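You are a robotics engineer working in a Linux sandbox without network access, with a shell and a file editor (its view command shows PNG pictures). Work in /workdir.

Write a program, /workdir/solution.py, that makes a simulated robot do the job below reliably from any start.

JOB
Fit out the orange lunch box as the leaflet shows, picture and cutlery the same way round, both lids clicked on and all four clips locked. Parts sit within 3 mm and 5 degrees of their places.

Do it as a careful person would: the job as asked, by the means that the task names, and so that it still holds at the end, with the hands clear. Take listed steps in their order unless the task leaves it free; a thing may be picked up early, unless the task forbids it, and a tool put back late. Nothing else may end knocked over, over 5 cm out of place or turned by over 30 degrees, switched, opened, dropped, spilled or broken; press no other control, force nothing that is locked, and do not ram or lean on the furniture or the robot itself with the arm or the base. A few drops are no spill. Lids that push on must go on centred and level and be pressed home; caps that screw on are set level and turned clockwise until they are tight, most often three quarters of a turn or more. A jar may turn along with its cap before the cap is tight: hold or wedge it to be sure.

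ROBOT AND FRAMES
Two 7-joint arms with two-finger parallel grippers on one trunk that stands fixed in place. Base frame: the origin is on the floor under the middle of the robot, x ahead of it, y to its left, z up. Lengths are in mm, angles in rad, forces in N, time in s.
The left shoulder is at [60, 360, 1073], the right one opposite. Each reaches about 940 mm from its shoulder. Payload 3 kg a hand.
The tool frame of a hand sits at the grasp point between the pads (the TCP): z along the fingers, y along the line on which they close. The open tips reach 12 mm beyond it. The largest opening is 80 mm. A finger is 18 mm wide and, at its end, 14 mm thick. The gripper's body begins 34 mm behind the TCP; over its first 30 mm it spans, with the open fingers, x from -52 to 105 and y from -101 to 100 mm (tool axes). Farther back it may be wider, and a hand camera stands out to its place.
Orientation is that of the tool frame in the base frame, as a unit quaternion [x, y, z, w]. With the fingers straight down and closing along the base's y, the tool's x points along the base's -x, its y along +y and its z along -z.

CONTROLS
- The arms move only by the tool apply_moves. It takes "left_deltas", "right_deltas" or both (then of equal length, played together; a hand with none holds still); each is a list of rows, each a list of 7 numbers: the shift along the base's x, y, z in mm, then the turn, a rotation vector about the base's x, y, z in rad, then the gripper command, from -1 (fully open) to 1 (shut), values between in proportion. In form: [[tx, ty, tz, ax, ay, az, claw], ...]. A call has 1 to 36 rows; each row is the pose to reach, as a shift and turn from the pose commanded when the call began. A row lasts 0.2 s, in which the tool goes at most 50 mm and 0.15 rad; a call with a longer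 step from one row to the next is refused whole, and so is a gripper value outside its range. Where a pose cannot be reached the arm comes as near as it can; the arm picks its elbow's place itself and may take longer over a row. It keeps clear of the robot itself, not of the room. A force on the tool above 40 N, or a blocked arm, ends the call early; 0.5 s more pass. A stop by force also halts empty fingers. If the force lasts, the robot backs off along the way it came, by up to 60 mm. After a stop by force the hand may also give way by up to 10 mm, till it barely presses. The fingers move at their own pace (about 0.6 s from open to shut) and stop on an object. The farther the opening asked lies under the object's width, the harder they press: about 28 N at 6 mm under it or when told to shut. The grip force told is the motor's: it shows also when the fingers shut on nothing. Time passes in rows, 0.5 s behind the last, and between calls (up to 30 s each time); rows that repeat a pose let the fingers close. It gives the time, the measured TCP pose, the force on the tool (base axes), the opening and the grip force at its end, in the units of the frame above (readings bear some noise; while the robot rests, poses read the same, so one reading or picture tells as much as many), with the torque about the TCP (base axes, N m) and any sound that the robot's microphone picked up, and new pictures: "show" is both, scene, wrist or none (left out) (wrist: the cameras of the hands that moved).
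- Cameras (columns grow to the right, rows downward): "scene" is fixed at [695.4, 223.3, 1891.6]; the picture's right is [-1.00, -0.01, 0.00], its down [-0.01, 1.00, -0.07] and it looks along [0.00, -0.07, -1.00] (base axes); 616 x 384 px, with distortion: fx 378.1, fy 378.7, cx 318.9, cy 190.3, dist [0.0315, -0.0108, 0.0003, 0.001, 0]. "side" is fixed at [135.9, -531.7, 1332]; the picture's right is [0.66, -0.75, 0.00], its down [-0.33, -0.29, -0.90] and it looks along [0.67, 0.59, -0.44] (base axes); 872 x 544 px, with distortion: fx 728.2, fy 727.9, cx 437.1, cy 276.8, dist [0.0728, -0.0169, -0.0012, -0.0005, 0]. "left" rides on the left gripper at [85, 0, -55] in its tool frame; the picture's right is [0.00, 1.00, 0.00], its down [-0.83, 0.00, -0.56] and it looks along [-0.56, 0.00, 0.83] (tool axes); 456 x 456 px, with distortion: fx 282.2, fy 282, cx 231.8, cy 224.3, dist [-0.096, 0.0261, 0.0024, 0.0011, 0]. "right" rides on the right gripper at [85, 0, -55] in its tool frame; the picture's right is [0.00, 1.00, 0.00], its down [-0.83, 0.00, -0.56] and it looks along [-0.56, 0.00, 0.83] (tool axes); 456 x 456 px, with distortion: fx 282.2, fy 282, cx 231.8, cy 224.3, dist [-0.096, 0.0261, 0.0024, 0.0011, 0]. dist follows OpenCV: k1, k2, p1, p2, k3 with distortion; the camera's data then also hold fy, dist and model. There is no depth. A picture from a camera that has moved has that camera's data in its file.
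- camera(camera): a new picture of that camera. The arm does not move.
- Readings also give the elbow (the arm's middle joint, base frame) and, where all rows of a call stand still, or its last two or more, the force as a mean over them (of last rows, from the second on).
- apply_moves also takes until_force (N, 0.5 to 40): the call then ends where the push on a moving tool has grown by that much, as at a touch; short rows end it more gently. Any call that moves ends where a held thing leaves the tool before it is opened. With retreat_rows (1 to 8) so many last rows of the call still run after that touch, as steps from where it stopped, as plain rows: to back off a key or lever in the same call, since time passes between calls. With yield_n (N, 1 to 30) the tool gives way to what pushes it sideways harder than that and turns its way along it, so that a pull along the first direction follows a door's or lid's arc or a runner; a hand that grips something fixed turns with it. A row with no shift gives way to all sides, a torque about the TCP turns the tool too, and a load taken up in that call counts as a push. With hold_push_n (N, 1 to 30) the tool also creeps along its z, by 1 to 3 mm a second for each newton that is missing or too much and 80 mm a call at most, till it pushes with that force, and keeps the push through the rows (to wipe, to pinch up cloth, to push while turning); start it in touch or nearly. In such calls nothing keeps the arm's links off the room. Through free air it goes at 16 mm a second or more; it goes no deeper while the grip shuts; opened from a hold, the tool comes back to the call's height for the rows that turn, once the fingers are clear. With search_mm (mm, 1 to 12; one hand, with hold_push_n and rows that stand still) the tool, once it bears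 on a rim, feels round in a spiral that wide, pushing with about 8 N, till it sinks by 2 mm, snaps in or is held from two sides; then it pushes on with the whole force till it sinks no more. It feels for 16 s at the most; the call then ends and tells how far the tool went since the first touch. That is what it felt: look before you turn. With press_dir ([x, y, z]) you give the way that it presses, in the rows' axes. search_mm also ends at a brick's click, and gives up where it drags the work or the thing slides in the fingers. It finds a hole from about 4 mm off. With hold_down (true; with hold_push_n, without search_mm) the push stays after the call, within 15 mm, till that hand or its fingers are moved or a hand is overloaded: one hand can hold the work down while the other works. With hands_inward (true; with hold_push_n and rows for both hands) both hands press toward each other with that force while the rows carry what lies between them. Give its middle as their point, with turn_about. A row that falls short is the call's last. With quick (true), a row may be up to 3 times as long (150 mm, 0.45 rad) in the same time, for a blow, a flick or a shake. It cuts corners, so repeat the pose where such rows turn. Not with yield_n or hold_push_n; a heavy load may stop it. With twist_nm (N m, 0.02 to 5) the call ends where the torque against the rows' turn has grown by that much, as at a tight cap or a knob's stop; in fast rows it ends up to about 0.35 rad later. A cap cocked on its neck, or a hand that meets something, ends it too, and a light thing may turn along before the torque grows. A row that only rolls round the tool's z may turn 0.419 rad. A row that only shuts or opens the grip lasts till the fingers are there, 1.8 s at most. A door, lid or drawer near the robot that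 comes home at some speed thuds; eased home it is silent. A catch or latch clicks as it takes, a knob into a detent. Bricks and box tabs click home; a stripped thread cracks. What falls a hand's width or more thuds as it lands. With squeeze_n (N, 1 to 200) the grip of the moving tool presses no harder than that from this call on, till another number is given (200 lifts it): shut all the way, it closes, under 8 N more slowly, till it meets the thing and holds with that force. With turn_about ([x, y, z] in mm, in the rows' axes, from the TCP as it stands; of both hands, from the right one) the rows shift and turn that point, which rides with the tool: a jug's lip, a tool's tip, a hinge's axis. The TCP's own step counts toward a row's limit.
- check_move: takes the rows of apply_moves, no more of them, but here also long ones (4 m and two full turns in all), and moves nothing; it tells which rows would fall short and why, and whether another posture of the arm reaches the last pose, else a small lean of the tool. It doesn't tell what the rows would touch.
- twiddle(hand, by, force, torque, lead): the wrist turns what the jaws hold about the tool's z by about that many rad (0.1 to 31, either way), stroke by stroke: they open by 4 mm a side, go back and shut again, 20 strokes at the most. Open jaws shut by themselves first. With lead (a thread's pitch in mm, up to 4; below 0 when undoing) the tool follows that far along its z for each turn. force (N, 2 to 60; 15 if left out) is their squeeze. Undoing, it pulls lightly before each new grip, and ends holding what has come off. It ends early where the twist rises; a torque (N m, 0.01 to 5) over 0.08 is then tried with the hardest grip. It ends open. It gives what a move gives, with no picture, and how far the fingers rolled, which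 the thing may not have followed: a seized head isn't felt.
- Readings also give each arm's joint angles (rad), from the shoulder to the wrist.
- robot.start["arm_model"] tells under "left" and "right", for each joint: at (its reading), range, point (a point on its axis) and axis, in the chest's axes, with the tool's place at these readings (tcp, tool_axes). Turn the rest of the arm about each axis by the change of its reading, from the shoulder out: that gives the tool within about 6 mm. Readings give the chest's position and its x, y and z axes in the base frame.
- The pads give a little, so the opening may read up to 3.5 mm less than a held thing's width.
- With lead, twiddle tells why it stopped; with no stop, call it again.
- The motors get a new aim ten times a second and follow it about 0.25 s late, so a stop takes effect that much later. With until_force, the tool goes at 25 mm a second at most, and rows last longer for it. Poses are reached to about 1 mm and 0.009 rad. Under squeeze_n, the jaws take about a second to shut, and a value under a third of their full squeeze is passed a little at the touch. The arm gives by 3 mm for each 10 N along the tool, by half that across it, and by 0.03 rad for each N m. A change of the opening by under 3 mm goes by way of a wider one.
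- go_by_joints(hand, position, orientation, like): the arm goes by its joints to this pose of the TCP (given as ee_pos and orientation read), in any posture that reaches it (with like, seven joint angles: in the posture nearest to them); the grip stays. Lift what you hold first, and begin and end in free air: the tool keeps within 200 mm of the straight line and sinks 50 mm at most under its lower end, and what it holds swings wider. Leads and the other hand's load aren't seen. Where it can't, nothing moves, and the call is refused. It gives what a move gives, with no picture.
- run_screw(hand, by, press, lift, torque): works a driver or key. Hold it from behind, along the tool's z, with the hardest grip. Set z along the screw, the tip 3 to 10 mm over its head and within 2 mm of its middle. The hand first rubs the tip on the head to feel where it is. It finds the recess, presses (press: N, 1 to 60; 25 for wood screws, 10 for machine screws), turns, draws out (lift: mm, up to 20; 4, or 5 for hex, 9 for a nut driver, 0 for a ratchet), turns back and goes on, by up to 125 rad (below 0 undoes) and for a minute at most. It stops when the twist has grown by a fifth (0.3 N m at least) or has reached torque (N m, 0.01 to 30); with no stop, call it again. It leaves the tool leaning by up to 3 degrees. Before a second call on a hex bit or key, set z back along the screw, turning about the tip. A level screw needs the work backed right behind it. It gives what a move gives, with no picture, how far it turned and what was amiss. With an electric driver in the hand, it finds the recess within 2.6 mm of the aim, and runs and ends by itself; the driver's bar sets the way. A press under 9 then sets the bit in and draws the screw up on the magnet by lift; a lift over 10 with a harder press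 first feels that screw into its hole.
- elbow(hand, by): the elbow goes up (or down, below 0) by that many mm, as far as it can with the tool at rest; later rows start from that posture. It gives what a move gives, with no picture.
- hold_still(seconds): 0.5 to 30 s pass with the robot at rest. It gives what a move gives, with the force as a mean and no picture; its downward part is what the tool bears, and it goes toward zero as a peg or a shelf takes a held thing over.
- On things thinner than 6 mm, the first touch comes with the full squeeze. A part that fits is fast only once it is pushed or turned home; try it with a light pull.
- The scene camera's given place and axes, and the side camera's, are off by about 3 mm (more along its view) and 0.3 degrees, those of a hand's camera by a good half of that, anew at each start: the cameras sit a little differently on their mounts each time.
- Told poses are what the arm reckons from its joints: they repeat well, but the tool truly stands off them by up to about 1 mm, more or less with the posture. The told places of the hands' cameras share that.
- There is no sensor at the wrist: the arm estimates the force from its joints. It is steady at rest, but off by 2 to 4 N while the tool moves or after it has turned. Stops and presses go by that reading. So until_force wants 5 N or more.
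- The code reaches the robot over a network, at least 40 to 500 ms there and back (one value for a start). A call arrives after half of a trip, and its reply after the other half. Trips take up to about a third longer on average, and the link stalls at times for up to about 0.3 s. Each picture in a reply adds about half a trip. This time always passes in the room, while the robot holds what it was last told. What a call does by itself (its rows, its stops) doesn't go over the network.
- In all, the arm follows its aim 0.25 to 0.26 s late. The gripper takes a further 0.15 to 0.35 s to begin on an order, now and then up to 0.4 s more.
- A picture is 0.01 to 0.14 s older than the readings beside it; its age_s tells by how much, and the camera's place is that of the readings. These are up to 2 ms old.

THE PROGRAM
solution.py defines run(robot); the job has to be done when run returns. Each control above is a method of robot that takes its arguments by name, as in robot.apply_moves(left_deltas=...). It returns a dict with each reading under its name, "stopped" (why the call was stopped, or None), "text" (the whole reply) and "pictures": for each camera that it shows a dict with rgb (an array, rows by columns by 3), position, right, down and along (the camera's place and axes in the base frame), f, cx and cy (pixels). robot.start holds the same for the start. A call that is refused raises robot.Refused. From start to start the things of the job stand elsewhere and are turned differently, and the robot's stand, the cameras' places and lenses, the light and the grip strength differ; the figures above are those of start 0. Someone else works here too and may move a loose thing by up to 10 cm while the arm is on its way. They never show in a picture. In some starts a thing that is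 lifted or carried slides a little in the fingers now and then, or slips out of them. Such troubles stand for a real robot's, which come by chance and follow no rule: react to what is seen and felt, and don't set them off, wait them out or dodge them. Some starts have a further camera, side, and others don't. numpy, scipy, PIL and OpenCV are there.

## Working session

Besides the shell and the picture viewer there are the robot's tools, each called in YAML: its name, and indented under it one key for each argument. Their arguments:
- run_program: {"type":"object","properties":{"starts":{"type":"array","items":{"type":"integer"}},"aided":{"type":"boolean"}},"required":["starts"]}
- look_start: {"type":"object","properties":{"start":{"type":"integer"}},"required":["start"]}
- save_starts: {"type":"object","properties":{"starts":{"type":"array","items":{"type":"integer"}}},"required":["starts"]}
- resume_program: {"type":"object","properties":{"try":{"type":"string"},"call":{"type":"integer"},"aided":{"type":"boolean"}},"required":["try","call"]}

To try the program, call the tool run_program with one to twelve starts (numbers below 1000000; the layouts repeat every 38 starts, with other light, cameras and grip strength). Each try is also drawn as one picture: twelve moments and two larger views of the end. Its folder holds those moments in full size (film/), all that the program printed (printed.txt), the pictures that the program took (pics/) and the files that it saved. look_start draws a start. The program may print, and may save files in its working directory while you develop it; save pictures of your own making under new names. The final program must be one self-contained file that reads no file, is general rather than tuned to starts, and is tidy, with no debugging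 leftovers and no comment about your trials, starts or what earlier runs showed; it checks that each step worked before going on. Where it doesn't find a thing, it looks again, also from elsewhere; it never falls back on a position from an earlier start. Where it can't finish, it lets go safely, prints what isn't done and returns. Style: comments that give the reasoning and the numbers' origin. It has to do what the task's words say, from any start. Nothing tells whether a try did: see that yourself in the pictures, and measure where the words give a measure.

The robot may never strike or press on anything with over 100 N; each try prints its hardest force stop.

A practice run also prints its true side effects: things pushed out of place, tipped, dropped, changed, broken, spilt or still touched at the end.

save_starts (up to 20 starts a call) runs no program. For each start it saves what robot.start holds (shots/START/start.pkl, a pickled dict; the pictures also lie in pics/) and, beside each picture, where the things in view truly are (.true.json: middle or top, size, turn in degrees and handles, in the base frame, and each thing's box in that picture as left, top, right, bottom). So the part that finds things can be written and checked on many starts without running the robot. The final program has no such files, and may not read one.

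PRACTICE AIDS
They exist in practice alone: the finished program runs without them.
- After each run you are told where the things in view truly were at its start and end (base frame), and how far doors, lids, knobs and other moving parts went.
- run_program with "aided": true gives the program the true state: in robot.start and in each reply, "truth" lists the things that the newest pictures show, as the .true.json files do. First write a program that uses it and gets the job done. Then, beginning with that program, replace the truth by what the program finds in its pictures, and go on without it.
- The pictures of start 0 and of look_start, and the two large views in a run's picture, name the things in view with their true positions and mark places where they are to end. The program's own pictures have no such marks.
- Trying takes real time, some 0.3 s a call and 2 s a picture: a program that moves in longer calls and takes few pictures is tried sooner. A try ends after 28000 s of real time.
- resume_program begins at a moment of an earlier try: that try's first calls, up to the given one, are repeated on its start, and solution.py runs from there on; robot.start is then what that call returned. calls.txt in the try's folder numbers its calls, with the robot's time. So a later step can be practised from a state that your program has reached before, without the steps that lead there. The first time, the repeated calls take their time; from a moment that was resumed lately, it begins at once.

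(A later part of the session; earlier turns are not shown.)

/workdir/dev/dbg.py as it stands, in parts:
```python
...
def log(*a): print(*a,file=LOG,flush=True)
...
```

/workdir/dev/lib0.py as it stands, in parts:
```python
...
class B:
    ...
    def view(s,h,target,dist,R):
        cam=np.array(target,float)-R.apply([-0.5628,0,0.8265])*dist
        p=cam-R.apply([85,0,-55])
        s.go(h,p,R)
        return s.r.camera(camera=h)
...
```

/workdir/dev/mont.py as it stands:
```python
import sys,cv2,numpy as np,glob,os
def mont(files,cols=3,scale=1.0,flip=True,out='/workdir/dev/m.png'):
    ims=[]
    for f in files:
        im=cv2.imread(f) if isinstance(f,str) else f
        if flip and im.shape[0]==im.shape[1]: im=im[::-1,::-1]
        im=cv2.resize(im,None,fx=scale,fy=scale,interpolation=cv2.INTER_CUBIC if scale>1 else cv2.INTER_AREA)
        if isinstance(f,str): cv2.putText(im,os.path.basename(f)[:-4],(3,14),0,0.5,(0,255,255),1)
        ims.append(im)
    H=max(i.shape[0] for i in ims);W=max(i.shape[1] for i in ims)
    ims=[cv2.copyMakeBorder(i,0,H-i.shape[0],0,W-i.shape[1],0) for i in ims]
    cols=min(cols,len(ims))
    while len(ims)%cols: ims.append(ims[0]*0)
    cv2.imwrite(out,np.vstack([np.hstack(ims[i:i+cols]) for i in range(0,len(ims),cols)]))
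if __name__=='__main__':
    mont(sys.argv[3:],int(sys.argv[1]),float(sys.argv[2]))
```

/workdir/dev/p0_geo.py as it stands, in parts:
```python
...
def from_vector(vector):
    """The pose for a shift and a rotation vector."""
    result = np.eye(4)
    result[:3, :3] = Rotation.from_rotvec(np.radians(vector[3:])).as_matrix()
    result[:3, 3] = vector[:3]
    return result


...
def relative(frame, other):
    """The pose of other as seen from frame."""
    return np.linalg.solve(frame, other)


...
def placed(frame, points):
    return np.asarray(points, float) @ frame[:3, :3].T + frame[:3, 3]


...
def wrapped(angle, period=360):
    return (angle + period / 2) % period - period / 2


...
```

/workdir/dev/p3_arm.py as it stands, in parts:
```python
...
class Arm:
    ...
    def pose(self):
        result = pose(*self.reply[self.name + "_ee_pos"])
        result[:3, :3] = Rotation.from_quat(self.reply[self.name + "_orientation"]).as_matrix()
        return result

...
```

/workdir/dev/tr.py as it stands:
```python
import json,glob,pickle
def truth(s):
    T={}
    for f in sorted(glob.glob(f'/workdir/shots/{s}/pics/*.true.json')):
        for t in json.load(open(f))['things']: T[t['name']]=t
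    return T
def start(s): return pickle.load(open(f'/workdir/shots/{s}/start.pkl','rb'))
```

run_program:
  starts: [2,5,22,8]
  aided: true

```text
start 2: the program ran to its end; ended at 123 s after 112 calls; force stops 0; side effects: none; picture: runs/014_start2/film.png
truly, at the start (base frame, mm): lunch box divider middle [680.0, 25.0, 791.0], turned -90.0 degrees; pickle tub middle [721.0, -50.0, 785.0], turned -90.0 degrees; small spoon middle [647.0, -100.0, 784.0], turned -90.0 degrees; small fork middle [605.0, -100.0, 783.0], turned -90.0 degrees; pickle tub lid middle [641.0, -207.0, 773.0], turned 152.0 degrees; balloon lunch box lid middle [675.0, 435.0, 799.0], turned -90.0 degrees; orange lunch box middle [685.0, 185.0, 794.0], turned -90.0 degrees; orange lunch box right end clip middle [675.0, 322.0, 805.0], turned to 110.0 degrees (shut 0.0, open 110.0); lunch box work board middle [665.0, 185.0, 779.0], turned -90.0 degrees; purple lunch box left end clip middle [695.0, -430.0, 932.0], turned to -0.0 degrees (shut 0.0, open 110.0); lunch box leaflet middle [879.0, 199.0, 893.0], turned -90.0 degrees; orange lunch box near side clip middle [600.0, 435.0, 805.0], turned to 110.0 degrees (shut 0.0, open 110.0); purple lunch box near side clip middle [636.0, -533.0, 932.0], turned to -0.0 degrees (shut 0.0, open 110.0); purple lunch box lid middle [700.0, -530.0, 941.0], turned -87.0 degrees; orange lunch box far side clip middle [750.0, 435.0, 805.0], turned to 110.0 degrees (shut 0.0, open 110.0); purple lunch box middle [700.0, -530.0, 915.0], turned -87.0 degrees
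truly, at the end (base frame, mm): lunch box divider middle [680.0, 25.0, 791.0], turned -90.0 degrees; pickle tub middle [721.0, -50.0, 785.0], turned -90.0 degrees; small spoon middle [647.0, -100.0, 784.0], turned -90.0 degrees; small fork middle [605.0, -100.0, 783.0], turned -90.0 degrees; pickle tub lid middle [641.0, -207.0, 773.0], turned 152.0 degrees; balloon lunch box lid middle [675.0, 435.0, 799.0], turned -90.0 degrees; purple lunch box left end clip middle [695.0, -430.0, 932.0], turned to -0.0 degrees (shut 0.0, open 110.0); orange lunch box near side clip middle [600.0, 435.0, 805.0], turned to 110.0 degrees (shut 0.0, open 110.0); polythene bag middle [915.0, -301.0, 773.0], its own corners [[918.0, -221.0, 785.0], [969.0, -333.0, 774.0], [930.0, -374.0, 760.0], [956.0, -258.0, 772.0]], 53% lying open; purple lunch box near side clip middle [636.0, -533.0, 932.0], turned to -0.0 degrees (shut 0.0, open 110.0); wrapped steel spoon middle [938.0, -154.0, 764.0], turned -127.0 degrees; purple lunch box middle [700.0, -530.0, 915.0], turned -87.0 degrees; orange lunch box left end clip middle [675.0, 548.0, 805.0], turned to 110.0 degrees (shut 0.0, open 110.0); purple lunch box lid middle [700.0, -530.0, 941.0], turned -87.0 degrees; orange lunch box right end clip middle [675.0, 322.0, 805.0], turned to 110.0 degrees (shut 0.0, open 110.0); orange lunch box far side clip middle [750.0, 435.0, 805.0], turned to 110.0 degrees (shut 0.0, open 110.0)
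truly, parts that move: orange lunch box right end clip turns from 0 (shut) to 110 (open) degrees: 110 at the start, 110 to 110 on the way, 110 at the end; purple lunch box left end clip turns from 0 (shut) to 110 (open) degrees: -0 at the start, -0 to -0 on the way, -0 at the end; orange lunch box near side clip turns from 0 (shut) to 110 (open) degrees: 110 at the start, 110 to 110 on the way, 110 at the end; purple lunch box near side clip turns from 0 (shut) to 110 (open) degrees: -0 at the start, -0 to -0 on the way, -0 at the end; orange lunch box far side clip turns from 0 (shut) to 110 (open) degrees: 110 at the start, 110 to 110 on the way, 110 at the end; pink lunch box right end clip turns from 0 (shut) to 110 (open) degrees: -0 at the start, -0 to -0 on the way, -0 at the end; orange lunch box left end clip turns from 0 (shut) to 110 (open) degrees: 110 at the start, 110 to 110 on the way, 110 at the end

start 5: the program ran to its end; ended at 127 s after 102 calls; force stops 0; side effects: none; picture: runs/014_start5/film.png
truly, at the start (base frame, mm): lunch box divider middle [680.0, -25.0, 791.0], turned -90.0 degrees; pickle tub middle [749.0, -268.0, 781.0], turned -107.0 degrees; small spoon middle [647.0, -150.0, 784.0], turned -90.0 degrees; small fork middle [605.0, -150.0, 783.0], turned -90.0 degrees; pickle tub lid middle [647.0, -267.0, 772.0], turned 53.0 degrees; balloon lunch box lid middle [675.0, 385.0, 799.0], turned -90.0 degrees; orange lunch box right end clip middle [675.0, 272.0, 805.0], turned to 110.0 degrees (shut 0.0, open 110.0); orange lunch box middle [685.0, 135.0, 794.0], turned -90.0 degrees; lunch box work board middle [665.0, 135.0, 779.0], turned -90.0 degrees; orange lunch box near side clip middle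 [600.0, 385.0, 805.0], turned to 110.0 degrees (shut 0.0, open 110.0); purple lunch box left end clip middle [695.0, -480.0, 932.0], turned to -0.0 degrees (shut 0.0, open 110.0); orange lunch box far side clip middle [750.0, 385.0, 805.0], turned to 110.0 degrees (shut 0.0, open 110.0); lunch box leaflet middle [879.0, 149.0, 893.0], turned -90.0 degrees; purple lunch box near side clip middle [636.0, -583.0, 932.0], turned to -0.0 degrees (shut 0.0, open 110.0)
truly, at the end (base frame, mm): lunch box divider middle [680.0, -25.0, 791.0], turned -90.0 degrees; pickle tub middle [749.0, -268.0, 781.0], turned -107.0 degrees; small spoon middle [647.0, -150.0, 784.0], turned -90.0 degrees; small fork middle [605.0, -150.0, 783.0], turned -90.0 degrees; pickle tub lid middle [647.0, -267.0, 772.0], turned 53.0 degrees; balloon lunch box lid middle [675.0, 385.0, 799.0], turned -90.0 degrees; purple lunch box left end clip middle [695.0, -480.0, 932.0], turned to -0.0 degrees (shut 0.0, open 110.0); orange lunch box near side clip middle [600.0, 385.0, 805.0], turned to 110.0 degrees (shut 0.0, open 110.0); polythene bag middle [915.0, -351.0, 773.0], its own corners [[918.0, -271.0, 785.0], [969.0, -383.0, 774.0], [930.0, -424.0, 760.0], [956.0, -308.0, 772.0]], 53% lying open; purple lunch box near side clip middle [636.0, -583.0, 932.0], turned to -0.0 degrees (shut 0.0, open 110.0); purple lunch box middle [700.0, -580.0, 915.0], turned -87.0 degrees; orange lunch box left end clip middle [675.0, 498.0, 805.0], turned to 110.0 degrees (shut 0.0, open 110.0); purple lunch box lid middle [700.0, -580.0, 941.0], turned -87.0 degrees; wrapped steel spoon middle [938.0, -204.0, 764.0], turned -127.0 degrees; purple lunch box far side clip middle [764.0, -577.0, 932.0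], turned to -0.0 degrees (shut 0.0, open 110.0); orange lunch box right end clip middle [675.0, 272.0, 805.0], turned to 110.0 degrees (shut 0.0, open 110.0)
truly, parts that move: orange lunch box right end clip turns from 0 (shut) to 110 (open) degrees: 110 at the start, 110 to 110 on the way, 110 at the end; orange lunch box near side clip turns from 0 (shut) to 110 (open) degrees: 110 at the start, 110 to 110 on the way, 110 at the end; purple lunch box left end clip turns from 0 (shut) to 110 (open) degrees: -0 at the start, -0 to -0 on the way, -0 at the end; orange lunch box far side clip turns from 0 (shut) to 110 (open) degrees: 110 at the start, 110 to 110 on the way, 110 at the end; purple lunch box near side clip turns from 0 (shut) to 110 (open) degrees: -0 at the start, -0 to -0 on the way, -0 at the end; purple lunch box far side clip turns from 0 (shut) to 110 (open) degrees: -0 at the start, -0 to -0 on the way, -0 at the end; pink lunch box right end clip turns from 0 (shut) to 110 (open) degrees: -0 at the start, -0 to -0 on the way, -0 at the end; orange lunch box left end clip turns from 0 (shut) to 110 (open) degrees: 110 at the start, 110 to 110 on the way, 110 at the end

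start 22: the program ran to its end; ended at 145 s after 113 calls; force stops 0; side effects: none; picture: runs/014_start22/film.png
truly, at the start (base frame, mm): lunch box divider middle [680.0, 75.0, 791.0], turned -90.0 degrees; pickle tub middle [789.0, -21.0, 781.0], turned -173.0 degrees; small spoon middle [647.0, -50.0, 784.0], turned -90.0 degrees; small fork middle [605.0, -50.0, 783.0], turned -90.0 degrees; pickle tub lid middle [673.0, -159.0, 772.0], turned 124.0 degrees; balloon lunch box lid middle [675.0, 485.0, 799.0], turned -90.0 degrees; purple lunch box left end clip middle [695.0, -380.0, 932.0], turned to -0.0 degrees (shut 0.0, open 110.0); purple lunch box near side clip middle [636.0, -483.0, 932.0], turned to -0.0 degrees (shut 0.0, open 110.0); purple lunch box lid middle [700.0, -480.0, 941.0], turned -87.0 degrees; purple lunch box middle [700.0, -480.0, 915.0], turned -87.0 degrees; purple lunch box far side clip middle [764.0, -477.0, 932.0], turned to -0.0 degrees (shut 0.0, open 110.0); orange lunch box middle [685.0, 235.0, 794.0], turned -90.0 degrees; lunch box work board middle [665.0, 235.0, 779.0], turned -90.0 degrees; orange lunch box right end clip middle [675.0, 372.0, 805.0], turned to 110.0 degrees (shut 0.0, open 110.0); polythene bag middle [915.0, -251.0, 773.0], its own corners [[918.0, -171.0, 785.0], [969.0, -283.0, 774.0], [930.0, -324.0, 760.0], [956.0, -208.0, 772.0]], 53% lying open; orange lunch box near side clip middle [600.0, 485.0, 805.0], turned to 110.0 degrees (shut 0.0, open 110.0)
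truly, at the end (base frame, mm): lunch box divider middle [680.0, 75.0, 791.0], turned -90.0 degrees; pickle tub middle [789.0, -21.0, 781.0], turned -173.0 degrees; small spoon middle [647.0, -50.0, 784.0], turned -90.0 degrees; small fork middle [605.0, -50.0, 783.0], turned -90.0 degrees; pickle tub lid middle [673.0, -159.0, 772.0], turned 124.0 degrees; balloon lunch box lid middle [675.0, 485.0, 799.0], turned -90.0 degrees; purple lunch box left end clip middle [695.0, -380.0, 932.0], turned to -0.0 degrees (shut 0.0, open 110.0); orange lunch box near side clip middle [600.0, 485.0, 805.0], turned to 110.0 degrees (shut 0.0, open 110.0); polythene bag middle [915.0, -251.0, 773.0], its own corners [[918.0, -171.0, 785.0], [969.0, -283.0, 774.0], [930.0, -324.0, 760.0], [956.0, -208.0, 772.0]], 53% lying open; wrapped steel spoon middle [938.0, -104.0, 764.0], turned -127.0 degrees; purple lunch box middle [700.0, -480.0, 915.0], turned -87.0 degrees; purple lunch box near side clip middle [636.0, -483.0, 932.0], turned to -0.0 degrees (shut 0.0, open 110.0); purple lunch box lid middle [700.0, -480.0, 941.0], turned -87.0 degrees; orange lunch box right end clip middle [675.0, 372.0, 805.0], turned to 110.0 degrees (shut 0.0, open 110.0); purple lunch box far side clip middle [764.0, -477.0, 932.0], turned to -0.0 degrees (shut 0.0, open 110.0); orange lunch box left end clip middle [675.0, 598.0, 805.0], turned to 110.0 degrees (shut 0.0, open 110.0)
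truly, parts that move: purple lunch box left end clip turns from 0 (shut) to 110 (open) degrees: -0 at the start, -0 to -0 on the way, -0 at the end; purple lunch box near side clip turns from 0 (shut) to 110 (open) degrees: -0 at the start, -0 to -0 on the way, -0 at the end; purple lunch box far side clip turns from 0 (shut) to 110 (open) degrees: -0 at the start, -0 to -0 on the way, -0 at the end; orange lunch box right end clip turns from 0 (shut) to 110 (open) degrees: 110 at the start, 110 to 110 on the way, 110 at the end; orange lunch box near side clip turns from 0 (shut) to 110 (open) degrees: 110 at the start, 110 to 110 on the way, 110 at the end; orange lunch box far side clip turns from 0 (shut) to 110 (open) degrees: 110 at the start, 110 to 110 on the way, 110 at the end; orange lunch box left end clip turns from 0 (shut) to 110 (open) degrees: 110 at the start, 110 to 110 on the way, 110 at the end

start 8: the program ran to its end; ended at 132 s after 109 calls; force stops 0; side effects: none; picture: runs/014_start8/film.png
truly, at the start (base frame, mm): lunch box divider middle [630.0, 25.0, 791.0], turned -90.0 degrees; pickle tub middle [646.0, -275.0, 776.0], turned -68.0 degrees; small spoon middle [597.0, -100.0, 784.0], turned -90.0 degrees; small fork middle [555.0, -100.0, 783.0], turned -90.0 degrees; pickle tub lid middle [761.0, -191.0, 766.0], turned -104.0 degrees; balloon lunch box lid middle [625.0, 435.0, 799.0], turned -90.0 degrees; orange lunch box right end clip middle [625.0, 322.0, 805.0], turned to 110.0 degrees (shut 0.0, open 110.0); purple lunch box left end clip middle [645.0, -430.0, 932.0], turned to -0.0 degrees (shut 0.0, open 110.0); orange lunch box middle [635.0, 185.0, 794.0], turned -90.0 degrees;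 lunch box work board middle [615.0, 185.0, 779.0], turned -90.0 degrees; lunch box leaflet middle [829.0, 199.0, 893.0], turned -90.0 degrees; orange lunch box near side clip middle [550.0, 435.0, 805.0], turned to 110.0 degrees (shut 0.0, open 110.0); purple lunch box near side clip middle [586.0, -533.0, 932.0], turned to -0.0 degrees (shut 0.0, open 110.0); orange lunch box far side clip middle [700.0, 435.0, 805.0], turned to 110.0 degrees (shut 0.0, open 110.0); purple lunch box lid middle [650.0, -530.0, 941.0], turned -87.0 degrees; purple lunch box middle [650.0, -530.0, 915.0], turned -87.0 degrees
truly, at the end (base frame, mm): lunch box divider middle [630.0, 25.0, 791.0], turned -90.0 degrees; pickle tub middle [646.0, -275.0, 776.0], turned -68.0 degrees; small spoon middle [597.0, -100.0, 784.0], turned -90.0 degrees; small fork middle [555.0, -100.0, 783.0], turned -90.0 degrees; pickle tub lid middle [761.0, -191.0, 766.0], turned -104.0 degrees; balloon lunch box lid middle [625.0, 435.0, 799.0], turned -90.0 degrees; orange lunch box near side clip middle [550.0, 435.0, 805.0], turned to 110.0 degrees (shut 0.0, open 110.0); wrapped steel spoon middle [888.0, -154.0, 764.0], turned -127.0 degrees; purple lunch box left end clip middle [645.0, -430.0, 932.0], turned to -0.0 degrees (shut 0.0, open 110.0); polythene bag middle [865.0, -301.0, 773.0], its own corners [[868.0, -221.0, 785.0], [919.0, -333.0, 774.0], [880.0, -374.0, 760.0], [906.0, -258.0, 772.0]], 53% lying open; orange lunch box left end clip middle [625.0, 548.0, 805.0], turned to 110.0 degrees (shut 0.0, open 110.0); orange lunch box right end clip middle [625.0, 322.0, 805.0], turned to 110.0 degrees (shut 0.0, open 110.0); purple lunch box middle [650.0, -530.0, 915.0], turned -87.0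 degrees; orange lunch box far side clip middle [700.0, 435.0, 805.0], turned to 110.0 degrees (shut 0.0, open 110.0); small spoon label middle [960.0, -59.0, 761.0], its own corners [[953.0, -26.0, 760.0], [926.0, -62.0, 760.0], [966.0, -92.0, 760.0], [993.0, -56.0, 760.0]], 100% lying open; purple lunch box far side clip middle [714.0, -527.0, 932.0], turned to -0.0 degrees (shut 0.0, open 110.0)
truly, parts that move: orange lunch box right end clip turns from 0 (shut) to 110 (open) degrees: 110 at the start, 110 to 110 on the way, 110 at the end; purple lunch box left end clip turns from 0 (shut) to 110 (open) degrees: -0 at the start, -0 to -0 on the way, -0 at the end; orange lunch box near side clip turns from 0 (shut) to 110 (open) degrees: 110 at the start, 110 to 110 on the way, 110 at the end; purple lunch box near side clip turns from 0 (shut) to 110 (open) degrees: -0 at the start, -0 to -0 on the way, -0 at the end; orange lunch box far side clip turns from 0 (shut) to 110 (open) degrees: 110 at the start, 110 to 110 on the way, 110 at the end; purple lunch box far side clip turns from 0 (shut) to 110 (open) degrees: -0 at the start, -0 to -0 on the way, -0 at the end; orange lunch box left end clip turns from 0 (shut) to 110 (open) degrees: 110 at the start, 110 to 110 on the way, 110 at the end
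```

```bash
cd /workdir; rm -rf runs/013*; ls runs; ls runs/014_start2 runs/014_start2/pics | head -20; head -30 runs/014_start2/log.txt | cut -c1-140
```

```text
003_start10
004_start10
005_start10
006_start10
007_start10
008_start10
009_start23
010_start23
011_start23
012_start7
014_start2
014_start22
014_start5
014_start8
runs/014_start2:
calls.txt
film
film.png
log.txt
pics
printed.txt
rec.pkl
solution.py

runs/014_start2/pics:
000_left.json
000_left.png
000_right.json
000_right.png
000_scene.json
000_scene.png
000_side.json
000_side.png
007_left.json
    2.4 r [ 380.  -449.5 1000.1] yaw 0.2 [0.3 0. ] err [0.  0.5 0.1] F -0.2 0.3 -0.1 w 80.0 0.1
    3.8 l [675.2 184.7 960.7] yaw 0.0 [0.  0.1] err [ 0.2 -0.3  0.7] F -1.3 -0.7 -1.2 w 80.0 0.0
    4.6 l [675.  184.8 959. ] yaw 0.0 [ 0. -0.] err [ 0.  -0.2 -1. ] F -1.1 -0.7 -1.3 w 80.0 0.1
    5.4 l [675.2 184.8 960.2] yaw 0.0 [ 0. -0.] err [ 0.2 -0.2  0.2] F -1.3 -0.8 -1.0 w 80.0 0.1
    6.2 l [674.7 186.2 960. ] yaw 0.0 [ 0. -0.] err [-0.3  1.2  0. ] F -1.9 -0.9 -1.3 w 80.0 0.1
    8.4 l [675.1 184.9 960.5] yaw 45.3 [-0.1 -0. ] err [ 0.1 -0.1  0.5] F -1.1 1.4 -0.5 w 80.0 0.0
    9.2 l [674.8 184.6 959.4] yaw 44.7 [-0.1 -0. ] err [-0.2 -0.4 -0.6] F -1.0 1.3 -0.7 w 80.0 0.0
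    9.9 l [675.1 184.7 960. ] yaw 45.0 [ 0.3 -0.4] err [ 0.1 -0.3  0. ] F -0.7 1.4 -0.6 w 80.0 0.1
    10.7 l [675.1 184.9 959.9] yaw 45.1 [0.2 0.3] err [ 0.1 -0.1 -0.1] F -0.7 1.1 -0.6 w 80.0 0.1
    15.5 l [674.9 185.1 960.4] yaw -90.3 [0.1 0.2] err [-0.1  0.1  0.4] F -1.5 -2.9 -3.6 w 80.0 0.1
    16.3 l [674.7 185.1 959.6] yaw -89.6 [ 0.2 -0.3] err [-0.3  0.1 -0.4] F -0.9 -2.7 -3.0 w 80.0 0.1
    17.0 l [674.9 185.4 959.9] yaw -90.2 [-0.2  0.2] err [-0.1  0.4 -0.1] F -0.5 -2.6 -2.6 w 80.0 0.1
    17.8 l [675.8 184.8 960. ] yaw -90.2 [ 0.2 -0.1] err [ 0.8 -0.2  0. ] F -0.8 -2.5 -2.7 w 80.0 0.1
    20.4 l [674.4 185.4 960.3] yaw -150.2 [-0.1 -0.1] err [-0.6  0.4  0.3] F -2.7 -2.6 -3.6 w 80.0 0.0
    21.4 l [675.2 184.5 960.8] yaw -149.6 [0.1 0. ] err [ 0.2 -0.5  0.8] F -2.5 -3.3 -3.0 w 80.0 0.0
    22.1 l [675.3 184.6 959.2] yaw -150.1 [0.1 0.1] err [ 0.3 -0.4 -0.8] F -2.8 -3.3 -2.7 w 80.0 0.0
    22.9 l [674.3 185.  960.3] yaw -150.1 [0.2 0.1] err [-0.7  0.   0.3] F -2.3 -2.9 -3.1 w 80.0 0.1
    25.5 l [685.8 167.4 889.6] yaw -89.6 [-0.1 -0.2] err [ 0.8  0.4 -0.4] F -1.4 -2.0 -2.3 w 80.0 0.1
    26.3 l [684.3 167.3 890.4] yaw -90.3 [-0.1 -0.2] err [-0.7  0.3  0.4] F -0.5 -1.6 -2.7 w 80.0 0.0
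    27.0 l [685.1 166.3 889.5] yaw -89.8 [0.2 0.1] err [ 0.1 -0.7 -0.5] F -1.0 -1.9 -2.9 w 80.0 0.0
    27.9 l [685.9 167.4 890.5] yaw -90.4 [-0.2  0.4] err [0.9 0.4 0.5] F -1.7 -2.5 -3.3 w 80.0 0.1
    31.2 l [684.4 166.9 889. ] yaw 0.7 [0.3 0. ] err [-0.6 -0.1 -1. ] F -1.2 0.4 -1.3 w 80.0 0.0
    32.0 l [684.5 167.2 890.7] yaw -0.3 [-0.1  0.3] err [-0.5  0.2  0.7] F -1.7 0.7 -1.3 w 80.0 0.1
    32.8 l [685.2 166.9 889.6] yaw -0.3 [ 0.1 -0.5] err [ 0.2 -0.1 -0.4] F -1.6 0.6 -0.9 w 80.0 0.1
    33.8 l [685.2 166.4 890.4] yaw 0.1 [-0.1  0.3] err [ 0.2 -0.6  0.4] F -1.3 0.6 -0.8 w 80.0 0.1
    35.9 l [675.1 435.5 940.9] yaw -0.0 [ 0.1 -0.2] err [0.1 0.5 0.9] F -0.4 -0.9 -1.5 w 80.0 0.1
    36.8 l [675.  435.6 938.9] yaw 0.0 [-0.2  0.1] err [ 0.   0.6 -1.1] F -1.2 -0.4 -0.9 w 80.0 0.0
    37.6 l [674.5 434.5 940.1] yaw -0.0 [ 0.3 -0.1] err [-0.5 -0.5  0.1] F -0.9 0.0 -1.7 w 80.0 0.1
    38.4 l [675.2 435.  940.4] yaw 0.0 [-0.2  0.1] err [0.2 0.  0.4] F -0.7 -0.7 -2.1 w 80.0 0.0
    40.9 l [675.5 435.  939.5] yaw 60.2 [0.2 0.1] err [ 0.5  0.  -0.5] F -1.4 2.1 0.2 w 80.0 0.0
```

```bash
cd /workdir/dev; cat > t.py <<'E'
import pickle,re,numpy as np
exec(open('p0_geo.py').read())
np.set_printoptions(suppress=True,precision=2,linewidth=200)
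for s in (2,):
    st,REC=pickle.load(open(f'../runs/014_start{s}/rec.pkl','rb'))
    print(list(REC[0][3].keys()))
    cum={'l':np.zeros(3),'r':np.zeros(3)};M={}
    for l in open(f'../runs/014_start{s}/log.txt'):
        t,h=l.split()[:2]; e=np.array(re.search(r'err \[(.*?)\]',l).group(1).split(),float); cum[h]=cum[h]+e; M[float(t)]=cum[h]
    for h,tag,rep,r in REC:
        p=r['pictures'][h]; A=np.array([p['right'],p['down'],p['along']])
        A0=np.array([[0,1,0],[-.8265,0,-.5629],[-.5629,0,.8265]]); Rc=A.T@A0
        tcp=np.array(p['position'])-Rc@[85,0,-55]
        m=np.array(rep[h+'_ee_pos']); cmd=m-M[rep['t']]
        Rm=Rotation.from_quat(rep[h+'_orientation'])
        print(h[0],tag[:5],'meas-cmd',m-cmd,'cam-cmd',tcp-cmd,'cam-meas',tcp-m,'rot',np.degrees((Rotation.from_matrix(Rc)*Rm.inv()).as_rotvec()), (np.array(r[h+'_ee_pos'])-m) if h+'_ee_pos' in r else '')
E
python3 t.py; sed -n 1,8p ../runs/014_start2/calls.txt | cut -c1-200
```

```text
['stopped', 'text', 'taken', 'truth', 'pictures']
l box meas-cmd [ 0.1  0.5 -0.1] cam-cmd [ 0.23 -0.47  0.18] cam-meas [ 0.13 -0.97  0.28] rot [ 0.05  0.08 -0.01] 
l box meas-cmd [ 0.2 -0.4 -0.3] cam-cmd [ 0.52 -1.5   0.  ] cam-meas [ 0.32 -1.1   0.3 ] rot [-0.01  0.07 -0.05] 
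l box meas-cmd [ 0.5  0.  -0.4] cam-cmd [ 0.69 -0.9  -0.25] cam-meas [ 0.19 -0.9   0.15] rot [ 0.06  0.01 -0.03] 
l box meas-cmd [-0.3 -0.5  0.2] cam-cmd [ 0.09 -1.17  0.41] cam-meas [ 0.39 -0.67  0.21] rot [-0.04  0.05 -0.03] 
l box meas-cmd [ 0.8 -0.1  0.2] cam-cmd [ 0.87 -0.52  0.49] cam-meas [ 0.07 -0.42  0.29] rot [0.12 0.01 0.04] 
l box meas-cmd [ 0.1 -0.7 -0.1] cam-cmd [ 0.56 -1.48  0.47] cam-meas [ 0.46 -0.78  0.57] rot [0.04 0.01 0.01] 
l lid meas-cmd [-0.1 -0.1  0.2] cam-cmd [-0.07 -0.85  0.25] cam-meas [ 0.03 -0.75  0.05] rot [ 0.1   0.06 -0.01] 
l lid meas-cmd [ 0.2 -0.6 -0.3] cam-cmd [ 0.7  -1.34 -0.01] cam-meas [ 0.5  -0.74  0.29] rot [ 0.05  0.08 -0.01] 
l lid meas-cmd [ 0.2 -0.6  0. ] cam-cmd [ 0.61 -1.23  0.18] cam-meas [ 0.41 -0.63  0.18] rot [ 0.12  0.02 -0.06] 
l lid meas-cmd [-0.2 -0.2  0.1] cam-cmd [ 0.22 -0.94  0.36] cam-meas [ 0.42 -0.74  0.26] rot [ 0.11 -0.09 -0.07] 
l lid meas-cmd [ 0.5  0.3 -0.5] cam-cmd [ 0.41 -0.32 -0.25] cam-meas [-0.09 -0.62  0.25] rot [ 0.09 -0.02 -0.02] 
l div meas-cmd [ 0.1 -0.6  0.1] cam-cmd [ 0.1  -1.29  0.32] cam-meas [ 0.   -0.69  0.22] rot [ 0.06  0.11 -0.05] 
l div meas-cmd [-0.3  0.3  0.4] cam-cmd [ 0.2  -0.47  0.61] cam-meas [ 0.5  -0.77  0.21] rot [ 0.05  0.08 -0.03] 
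l div meas-cmd [0.2 0.  0.5] cam-cmd [ 0.43 -0.91  0.81] cam-meas [ 0.23 -0.91  0.31] rot [ 0.11  0.04 -0.07] 
l cut meas-cmd [-0.8 -0.2  0.2] cam-cmd [-0.02 -0.97  0.36] cam-meas [ 0.78 -0.77  0.16] rot [ 0.11  0.06 -0.06] 
r surve meas-cmd [-0.8  0.6  0.8] cam-cmd [-0.33 -0.74  0.81] cam-meas [ 0.47 -1.34  0.01] rot [ 0.08  0.02 -0.02] 
r cut meas-cmd [-0.6  0.1  0.4] cam-cmd [-0.23 -1.11  0.4 ] cam-meas [ 0.37 -1.21 -0.  ] rot [ 0.08  0.02 -0.  ] 
r cut meas-cmd [-0.7  0.4  0.3] cam-cmd [-0.02 -1.    0.55] cam-meas [ 0.68 -1.4   0.25] rot [-0.02  0.   -0.13] 
r pickl meas-cmd [-0.2  0.4  0.6] cam-cmd [ 0.35 -1.02  0.66] cam-meas [ 0.55 -1.42  0.06] rot [-0.06  0.04 -0.11] 
r pickl meas-cmd [-0.2  0.4  1. ] cam-cmd [ 0.19 -0.82  1.15] cam-meas [ 0.39 -1.22  0.15] rot [0.09 0.11 0.  ] 
r pickl meas-cmd [-0.1  0.5  0.4] cam-cmd [ 0.49 -0.91  0.28] cam-meas [ 0.59 -1.41 -0.12] rot [ 0.04  0.08 -0.06] 
r pickl meas-cmd [0.6 0.3 0. ] cam-cmd [ 1.03 -0.76 -0.1 ] cam-meas [ 0.43 -1.06 -0.1 ] rot [ 0.09  0.1  -0.01] 
1 2.4 s apply_moves
2 3.8 s apply_moves
3 4.6 s apply_moves
4 5.4 s apply_moves
5 6.2 s apply_moves
6 6.3 s camera
7 8.4 s apply_moves
8 9.2 s apply_moves
```

```bash
cd /workdir/dev; cat > t.py <<'E'
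import pickle,numpy as np
from mont import mont
ims=[]
for s in (2,5,22,8):
    st,REC=pickle.load(open(f'../runs/014_start{s}/rec.pkl','rb'))
    print(s,len(REC))
    for i in (4,10,12,13,14,15): 
        h,tag,rep,r=REC[i]; ims.append(np.ascontiguousarray(r['pictures'][h]['rgb'][:,:,::-1]))
mont(ims,6,0.6)
E
python3 t.py
```

```text
2 22
5 22
22 22
8 22
```

View /workdir/dev/m.png

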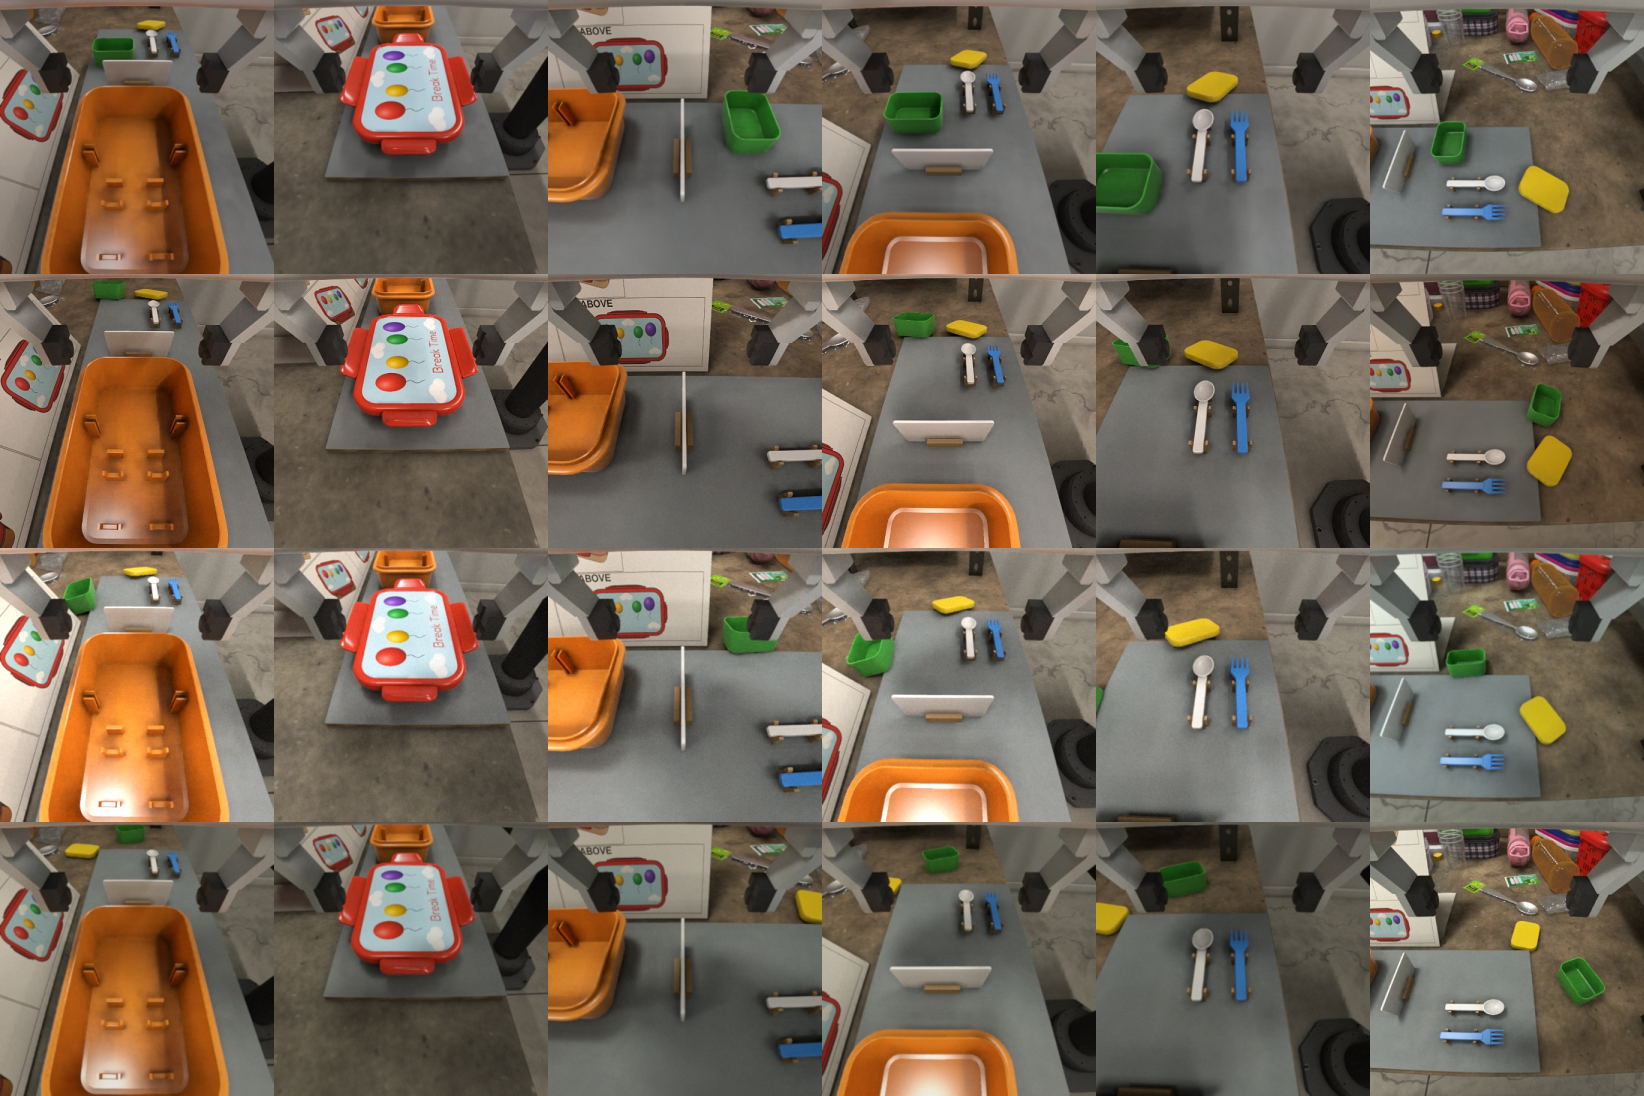

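```bash
cd /workdir/dev; cat > p1_parts.py <<'E'
# --------------------------------------------------------------------- parts

def ring(half_x, half_y, radius, z, y=0.0):
    """Points round a level rectangle with rounded corners."""
    angles = np.radians([quarter + a for quarter in range(0, 360, 90) for a in np.linspace(0.1, 89.9, 7)])
    ways = np.c_[np.cos(angles), np.sin(angles)]
    points = np.sign(ways) * [half_x - radius, half_y - radius] + ways * radius + [0, y]
    return np.c_[points, np.full(len(points), z)]


def solid(*rings, y=0.0):
    """A convex body, as the points of its level sections."""
    return np.vstack([ring(*section, y=y) for section in rings])


@dataclass(eq=False)
class Part:
    name: str
    colour: str
    solids: list

def mk(n,p):
    if n=='box': return Part(n,'orange',[solid((p[0],p[1],p[2],p[3]),(p[0],p[1],p[2],p[4]),(p[5],p[5]+39,p[2]-p[0]+p[5],50)),solid((p[6],p[6]+39,p[7],0),(57,96,23,42))])
    if n=='lid': return Part(n,'not red',[solid((p[0],p[1],p[2],p[3]))])
    if n=='tub': return Part(n,'green',[solid((p[0],p[1],p[2],32),(p[3],p[4],p[5],0))])
    if n=='tublid': return Part(n,'yellow',[solid((p[0],p[1],p[2],p[3]),(p[0],p[1],p[2],p[4]))])
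    if n=='divider': return Part(n,'white',[solid((p[0],p[1],0.1,44),(p[2],p[1],0.1,0))])
    if n=='spoon': return Part(n,'white',[solid((p[0],30,1,0),(p[0],30,1,p[1]),y=p[2]),solid((p[3],p[3],p[3],p[5]))*[1,p[4]/p[3],1]+[0,p[6],0]])
    if n=='fork': return Part(n,'blue',[solid((p[0],30,1,0),(p[0],30,1,p[1]),y=p[2]),np.array([[s*x,y,z] for s in(1,-1) for z in (0,p[7]) for x,y in ((5,p[3]),(p[4],p[5]),(p[6],-45))])])
DIM=dict(box=[62.5,101.5,28,40,45,58,51,17],lid=[53.5,93,19,10],tub=[36.5,25.5,11,33.5,22.5,8],tublid=[38,27,12,3,12],divider=[51,1.5,45],spoon=[5,4,15,12,16,6,-29],fork=[5,4,15,-13,10.5,-21,10,3])
E
cat > p2_vis.py <<'E'
# -------------------------------------------------------------------- vision

CAMERA_AT = np.array([85.0, 0.0, -55.0])   # a hand camera's nominal place in the tool frame

# Per colour: the hue, how far it may stray, and the least saturation. The bench
# and the wooden rests share the box's hue, but stay under its saturation.
COLOURS = {"red": (3, 14, 0.35), "orange": (29, 16, 0.55), "yellow": (54, 14, 0.45),
           "green": (115, 40, 0.25), "blue": (214, 20, 0.3)}


def ramp(value, low, high):
    return np.clip((value - low) / (high - low), 0, 1)


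def sample(image, pixels):
    """The image's values at an array of pixels, rows by columns by 2."""
    return cv2.remap(image, pixels.astype(np.float32), None, cv2.INTER_LINEAR, borderMode=cv2.BORDER_REPLICATE)


def finger_solids(width):
    """The fingers in the tool frame: pads 18 wide and 14 thick, on arms that flare outward."""
    def section(z, half_x, inner, outer):
        return [[x, width / 2 + y, z] for x in (-half_x, half_x) for y in (inner, outer)]
    pad = section(12, 9, 0, 14) + section(-8, 9, 0, 14)
    root = section(-7, 9, 8, 14.5) + section(-25, 10, 16, 26) + section(-34, 10, 14, 27)
    return [np.array(piece) * [1, side, 1] for piece in (pad, root) for side in (1, -1)]


class View:
    """A picture freed of lens distortion, with its camera's pose."""

    def __init__(self, picture, eye=None):
        height, width = picture["rgb"].shape[:2]
        lens = np.array([[picture["f"], 0, picture["cx"]],
                         [0, picture.get("fy", picture["f"]), picture["cy"]], [0, 0, 1]])
        border = 20   # room for what the lens has drawn inward
        self.focal, self.centre = lens.diagonal()[:2], lens[:2, 2] + border
        source, _ = cv2.initUndistortRectifyMap(
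            lens, np.array(picture.get("dist", [0] * 5), float), None,
            lens + [[0, 0, border], [0, 0, border], [0, 0, 0]],
            (width + 2 * border, height + 2 * border), cv2.CV_32FC2)
        self.rgb = sample(np.asarray(picture["rgb"], np.float32) / 255, source)
        self.hidden = ((source < 2) | (source > [width - 3, height - 3])).any(axis=2).astype(np.uint8)
        self.eye = np.array(picture["position"] if eye is None else eye, float)
        self.axes = np.array([picture["right"], picture["down"], picture["along"]], float)
        self.scores = {}

    def project(self, points):
        local = (points - self.eye) @ self.axes.T
        return local[..., :2] / np.maximum(local[..., 2:], 5) * self.focal + self.centre

    def on_level(self, pixel, z):
        """The point at height z that a pixel shows."""
        ray = np.r_[(pixel - self.centre) / self.focal, 1] @ self.axes
        return self.eye + ray * (z - self.eye[2]) / min(ray[2], -0.05)

    def scale(self, point):
        """Pixels per mm at a point."""
        return self.focal[0] / max((point - self.eye) @ self.axes[2], 30)

    def cover(self, solids, frame, grow=0):
        """The mask of the pixels that these bodies would fill."""
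        mask = np.zeros_like(self.hidden)
        for points in solids:
            hull = cv2.convexHull(np.int32(np.round(self.project(placed(frame, points)))))
            cv2.fillConvexPoly(mask, hull, 1)
            if grow:
                cv2.polylines(mask, [hull], True, 1, 2 * grow)
        return mask

    def score(self, colour):
        """An image that falls by about 1 from a part of this colour to what lies behind it."""
        if colour not in self.scores:
            smooth = cv2.GaussianBlur(self.rgb, (0, 0), 0.7)
            if colour == "white":   # only a ratio holds in any light: white is half as bright again as the board
                score = np.log(smooth.min(axis=2) + 0.05) / np.log(1.5)
            elif colour.startswith("not "):
                score = 1 - self.score(colour[4:])
            else:
                hue, saturation, value = cv2.split(cv2.cvtColor(smooth, cv2.COLOR_RGB2HSV))
                middle, stray, least = COLOURS[colour]
                score = (ramp(np.abs(wrapped(hue - middle)), stray + 4, stray - 4)
                         * ramp(saturation, least - 0.1, least + 0.1) * ramp(value, 0.05, 0.12))
            self.scores[colour] = score.astype(np.float32)
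        return self.scores[colour]

    def along(self, starts, ends):
        """Points about 2 px apart along these lines, with the lines' normals in the picture."""
        way = self.project(ends) - self.project(starts)
        length = np.linalg.norm(way, axis=1) + 1e-9
        run = np.r_[0, np.cumsum(np.minimum(length, 600))]
        share, line = np.modf(np.interp(np.arange(1, run[-1], 2), run, np.arange(len(run))))
        line = line.astype(int)
        normals = way[:, ::-1] * [1, -1] / length[:, None]
        return starts[line] + share[:, None] * (ends - starts)[line], normals[line]

    def outline(self, solids, frame):
        """Points on the silhouette of these bodies, with its outward normals."""
        corners = []
        for points in solids:
            points = placed(frame, points)
            corners.append(points[cv2.convexHull(np.float32(self.project(points)), returnPoints=False)[:, 0]])
        points, normals = self.along(np.vstack(corners), np.vstack([np.roll(c, -1, axis=0) for c in corners]))
        outer = sample(self.cover(solids, frame), (self.project(points) + 2.5 * normals)[None])[0] == 0
        return points[outer], normals[outer]

    def edges(self, colour, pixels, normals, reach, hidden):
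        """How far along each normal the colour ends, whether it does, and whether that can be seen."""
        steps = np.arange(-reach - 2.5, reach + 2.6, 0.5)
        probes = pixels[:, None] + steps[:, None] * normals[:, None]
        score = sample(self.score(colour), probes)
        blocked = cv2.dilate(sample(hidden, probes), np.ones((1, 11)))[:, 5:-5] > 0
        # The score says which edge is the part's; the raw colours say more exactly where it lies.
        fall = np.clip(np.maximum(score[:, :-10], score[:, 2:-8]) - score[:, 10:], 0, 1) * ~blocked
        slope = np.linalg.norm(gaussian_filter1d(sample(self.rgb, probes), 1.6, axis=1, order=1), axis=2)
        peak = (slope[:, 5:-5] >= slope[:, 4:-6]) & (slope[:, 5:-5] > slope[:, 6:-4])
        merit = peak * fall * np.sqrt(slope[:, 5:-5]) * (1 - 0.4 * (steps[5:-5] / reach) ** 2)
        rows, best = np.arange(len(pixels)), merit.argmax(axis=1)
        before, at, after = (slope[rows, best + k] for k in (4, 5, 6))
        fine = np.clip((after - before) / np.maximum(2 * at - before - after, 1e-9), -1, 1) / 4
        seen = ~blocked[:, blocked.shape[1] // 2]
        return steps[best + 5] + fine, seen & (fall * peak > 0.25)[rows, best], seen

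    def align(self, colour, outline, guess, doubt, hidden):
        """Move a model until its edges lie on the picture's (Gauss-Newton, robust weights).

        doubt: how far the guess may be off along and about the model's x, y and z.
        Gives the pose, the share of the visible edges that match, and the share that is visible."""
        change, doubt = np.zeros(6), np.array(doubt, float)
        first = np.clip(2 * doubt[:2].max() * self.scale(guess[:3, 3]), 4, 24)
        for reach in np.r_[np.geomspace(first, 3, 8).round(), 3]:
            frame = guess @ from_vector(change)
            points, normals = outline(frame)
            pixels = self.project(points)
            offset, found, seen = self.edges(colour, pixels, normals, reach, hidden)
            if found.sum() < 12:
                return guess, 0.0, seen.mean()
            local = placed(np.linalg.inv(frame), points)
            rates = np.stack([((self.project(placed(guess @ from_vector(change + nudge), local)) - pixels)
                               * normals).sum(axis=1) / 0.01 for nudge in np.eye(6) * 0.01], axis=1)
            step = np.zeros(6)
            for width in (reach, reach / 2, reach / 4):
                # Neighbouring edge points err alike: all together count as 12 readings of 0.35 px.
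                weight = found / (1 + ((offset - rates @ step) / width) ** 2) ** 2 * 100 / found.sum()
                step = np.linalg.solve(rates.T * weight @ rates + np.diag(doubt ** -2),
                                       rates.T * weight @ offset - change / doubt ** 2)
            change += step
        matched = found & (np.abs(offset - rates @ step) < 1.5)
        self.last = pixels, normals, offset, found, seen, matched  #DBG
        return guess @ from_vector(change), matched.sum() / seen.sum(), seen.mean()

    def fit(self, part, guess, doubt, hidden=0):
        return self.align(part.colour, lambda frame: self.outline(part.solids, frame),
                          guess, doubt, self.hidden | hidden)


def pad_fit(view,tool,width,y0=9.3,z0=-8):
    def outline(frame):
        y=width/2+y0
        a=np.array([[9,y,z0+1.5],[-7,y,z0],[9,-y,z0+13],[7,-y,z0]]); b=np.array([[9,y,z0+13],[7,y,z0],[9,-y,z0+1.5],[-7,-y,z0]])
        return view.along(placed(frame,b),placed(frame,a))
    return view.align('not white',outline,tool,[3,3,3,.01,.01,.01],view.hidden)
E
cat > ld.py <<'E'
import pickle,glob,os,json,time
from tr import *
from mont import mont
for f in ('p0_geo','p1_parts','p2_vis'): exec(open(f'/workdir/dev/{f}.py').read())
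np.set_printoptions(suppress=True,precision=2,linewidth=200)
def toolof(rep,h):
    T=pose(*rep[h+'_ee_pos']); T[:3,:3]=Rotation.from_quat(rep[h+'_orientation']).as_matrix(); return T
def draw(v,im=None,k=2):
    if im is None: im=cv2.resize((v.rgb[:,:,::-1]*255*(1-.4*v.hidden[:,:,None])).astype(np.uint8),None,fx=k,fy=k,interpolation=cv2.INTER_CUBIC)
    if not hasattr(v,'last'): return im
    px,n,o,f,s,m=v.last
    for p,ff,ss,mm in zip(px,f,s,m):
        q=((p+.5)*k).astype(int)
        if ss and 0<=q[0]<im.shape[1] and 0<=q[1]<im.shape[0]: im[q[1],q[0]]=(0,255,0) if mm else (255,0,255); im[q[1]-1,q[0]]=im[q[1],q[0]]
    return im
E
cat > t.py <<'E'
from ld import *
E=[];ims=[]
for s in range(38):
    d=start(s)
    for h in('left','right'):
        T=toolof(d,h); v=View(d['pictures'][h],placed(T,CAMERA_AT))
        P,q,vis=pad_fit(v,T,80)
        E.append(np.r_[-relative(T,P)[:3,3],q])
        if q<.9: print(s,h,E[-1]); ims.append(draw(v))
E=np.array(E);print(E.mean(0),E.std(0)); mont((ims+[draw(v)])[:2],2,.7)
E
python3 t.py
```

```text
[ 0.17 -0.01 -3.7   1.  ] [1.57 1.14 1.81 0.  ]
```

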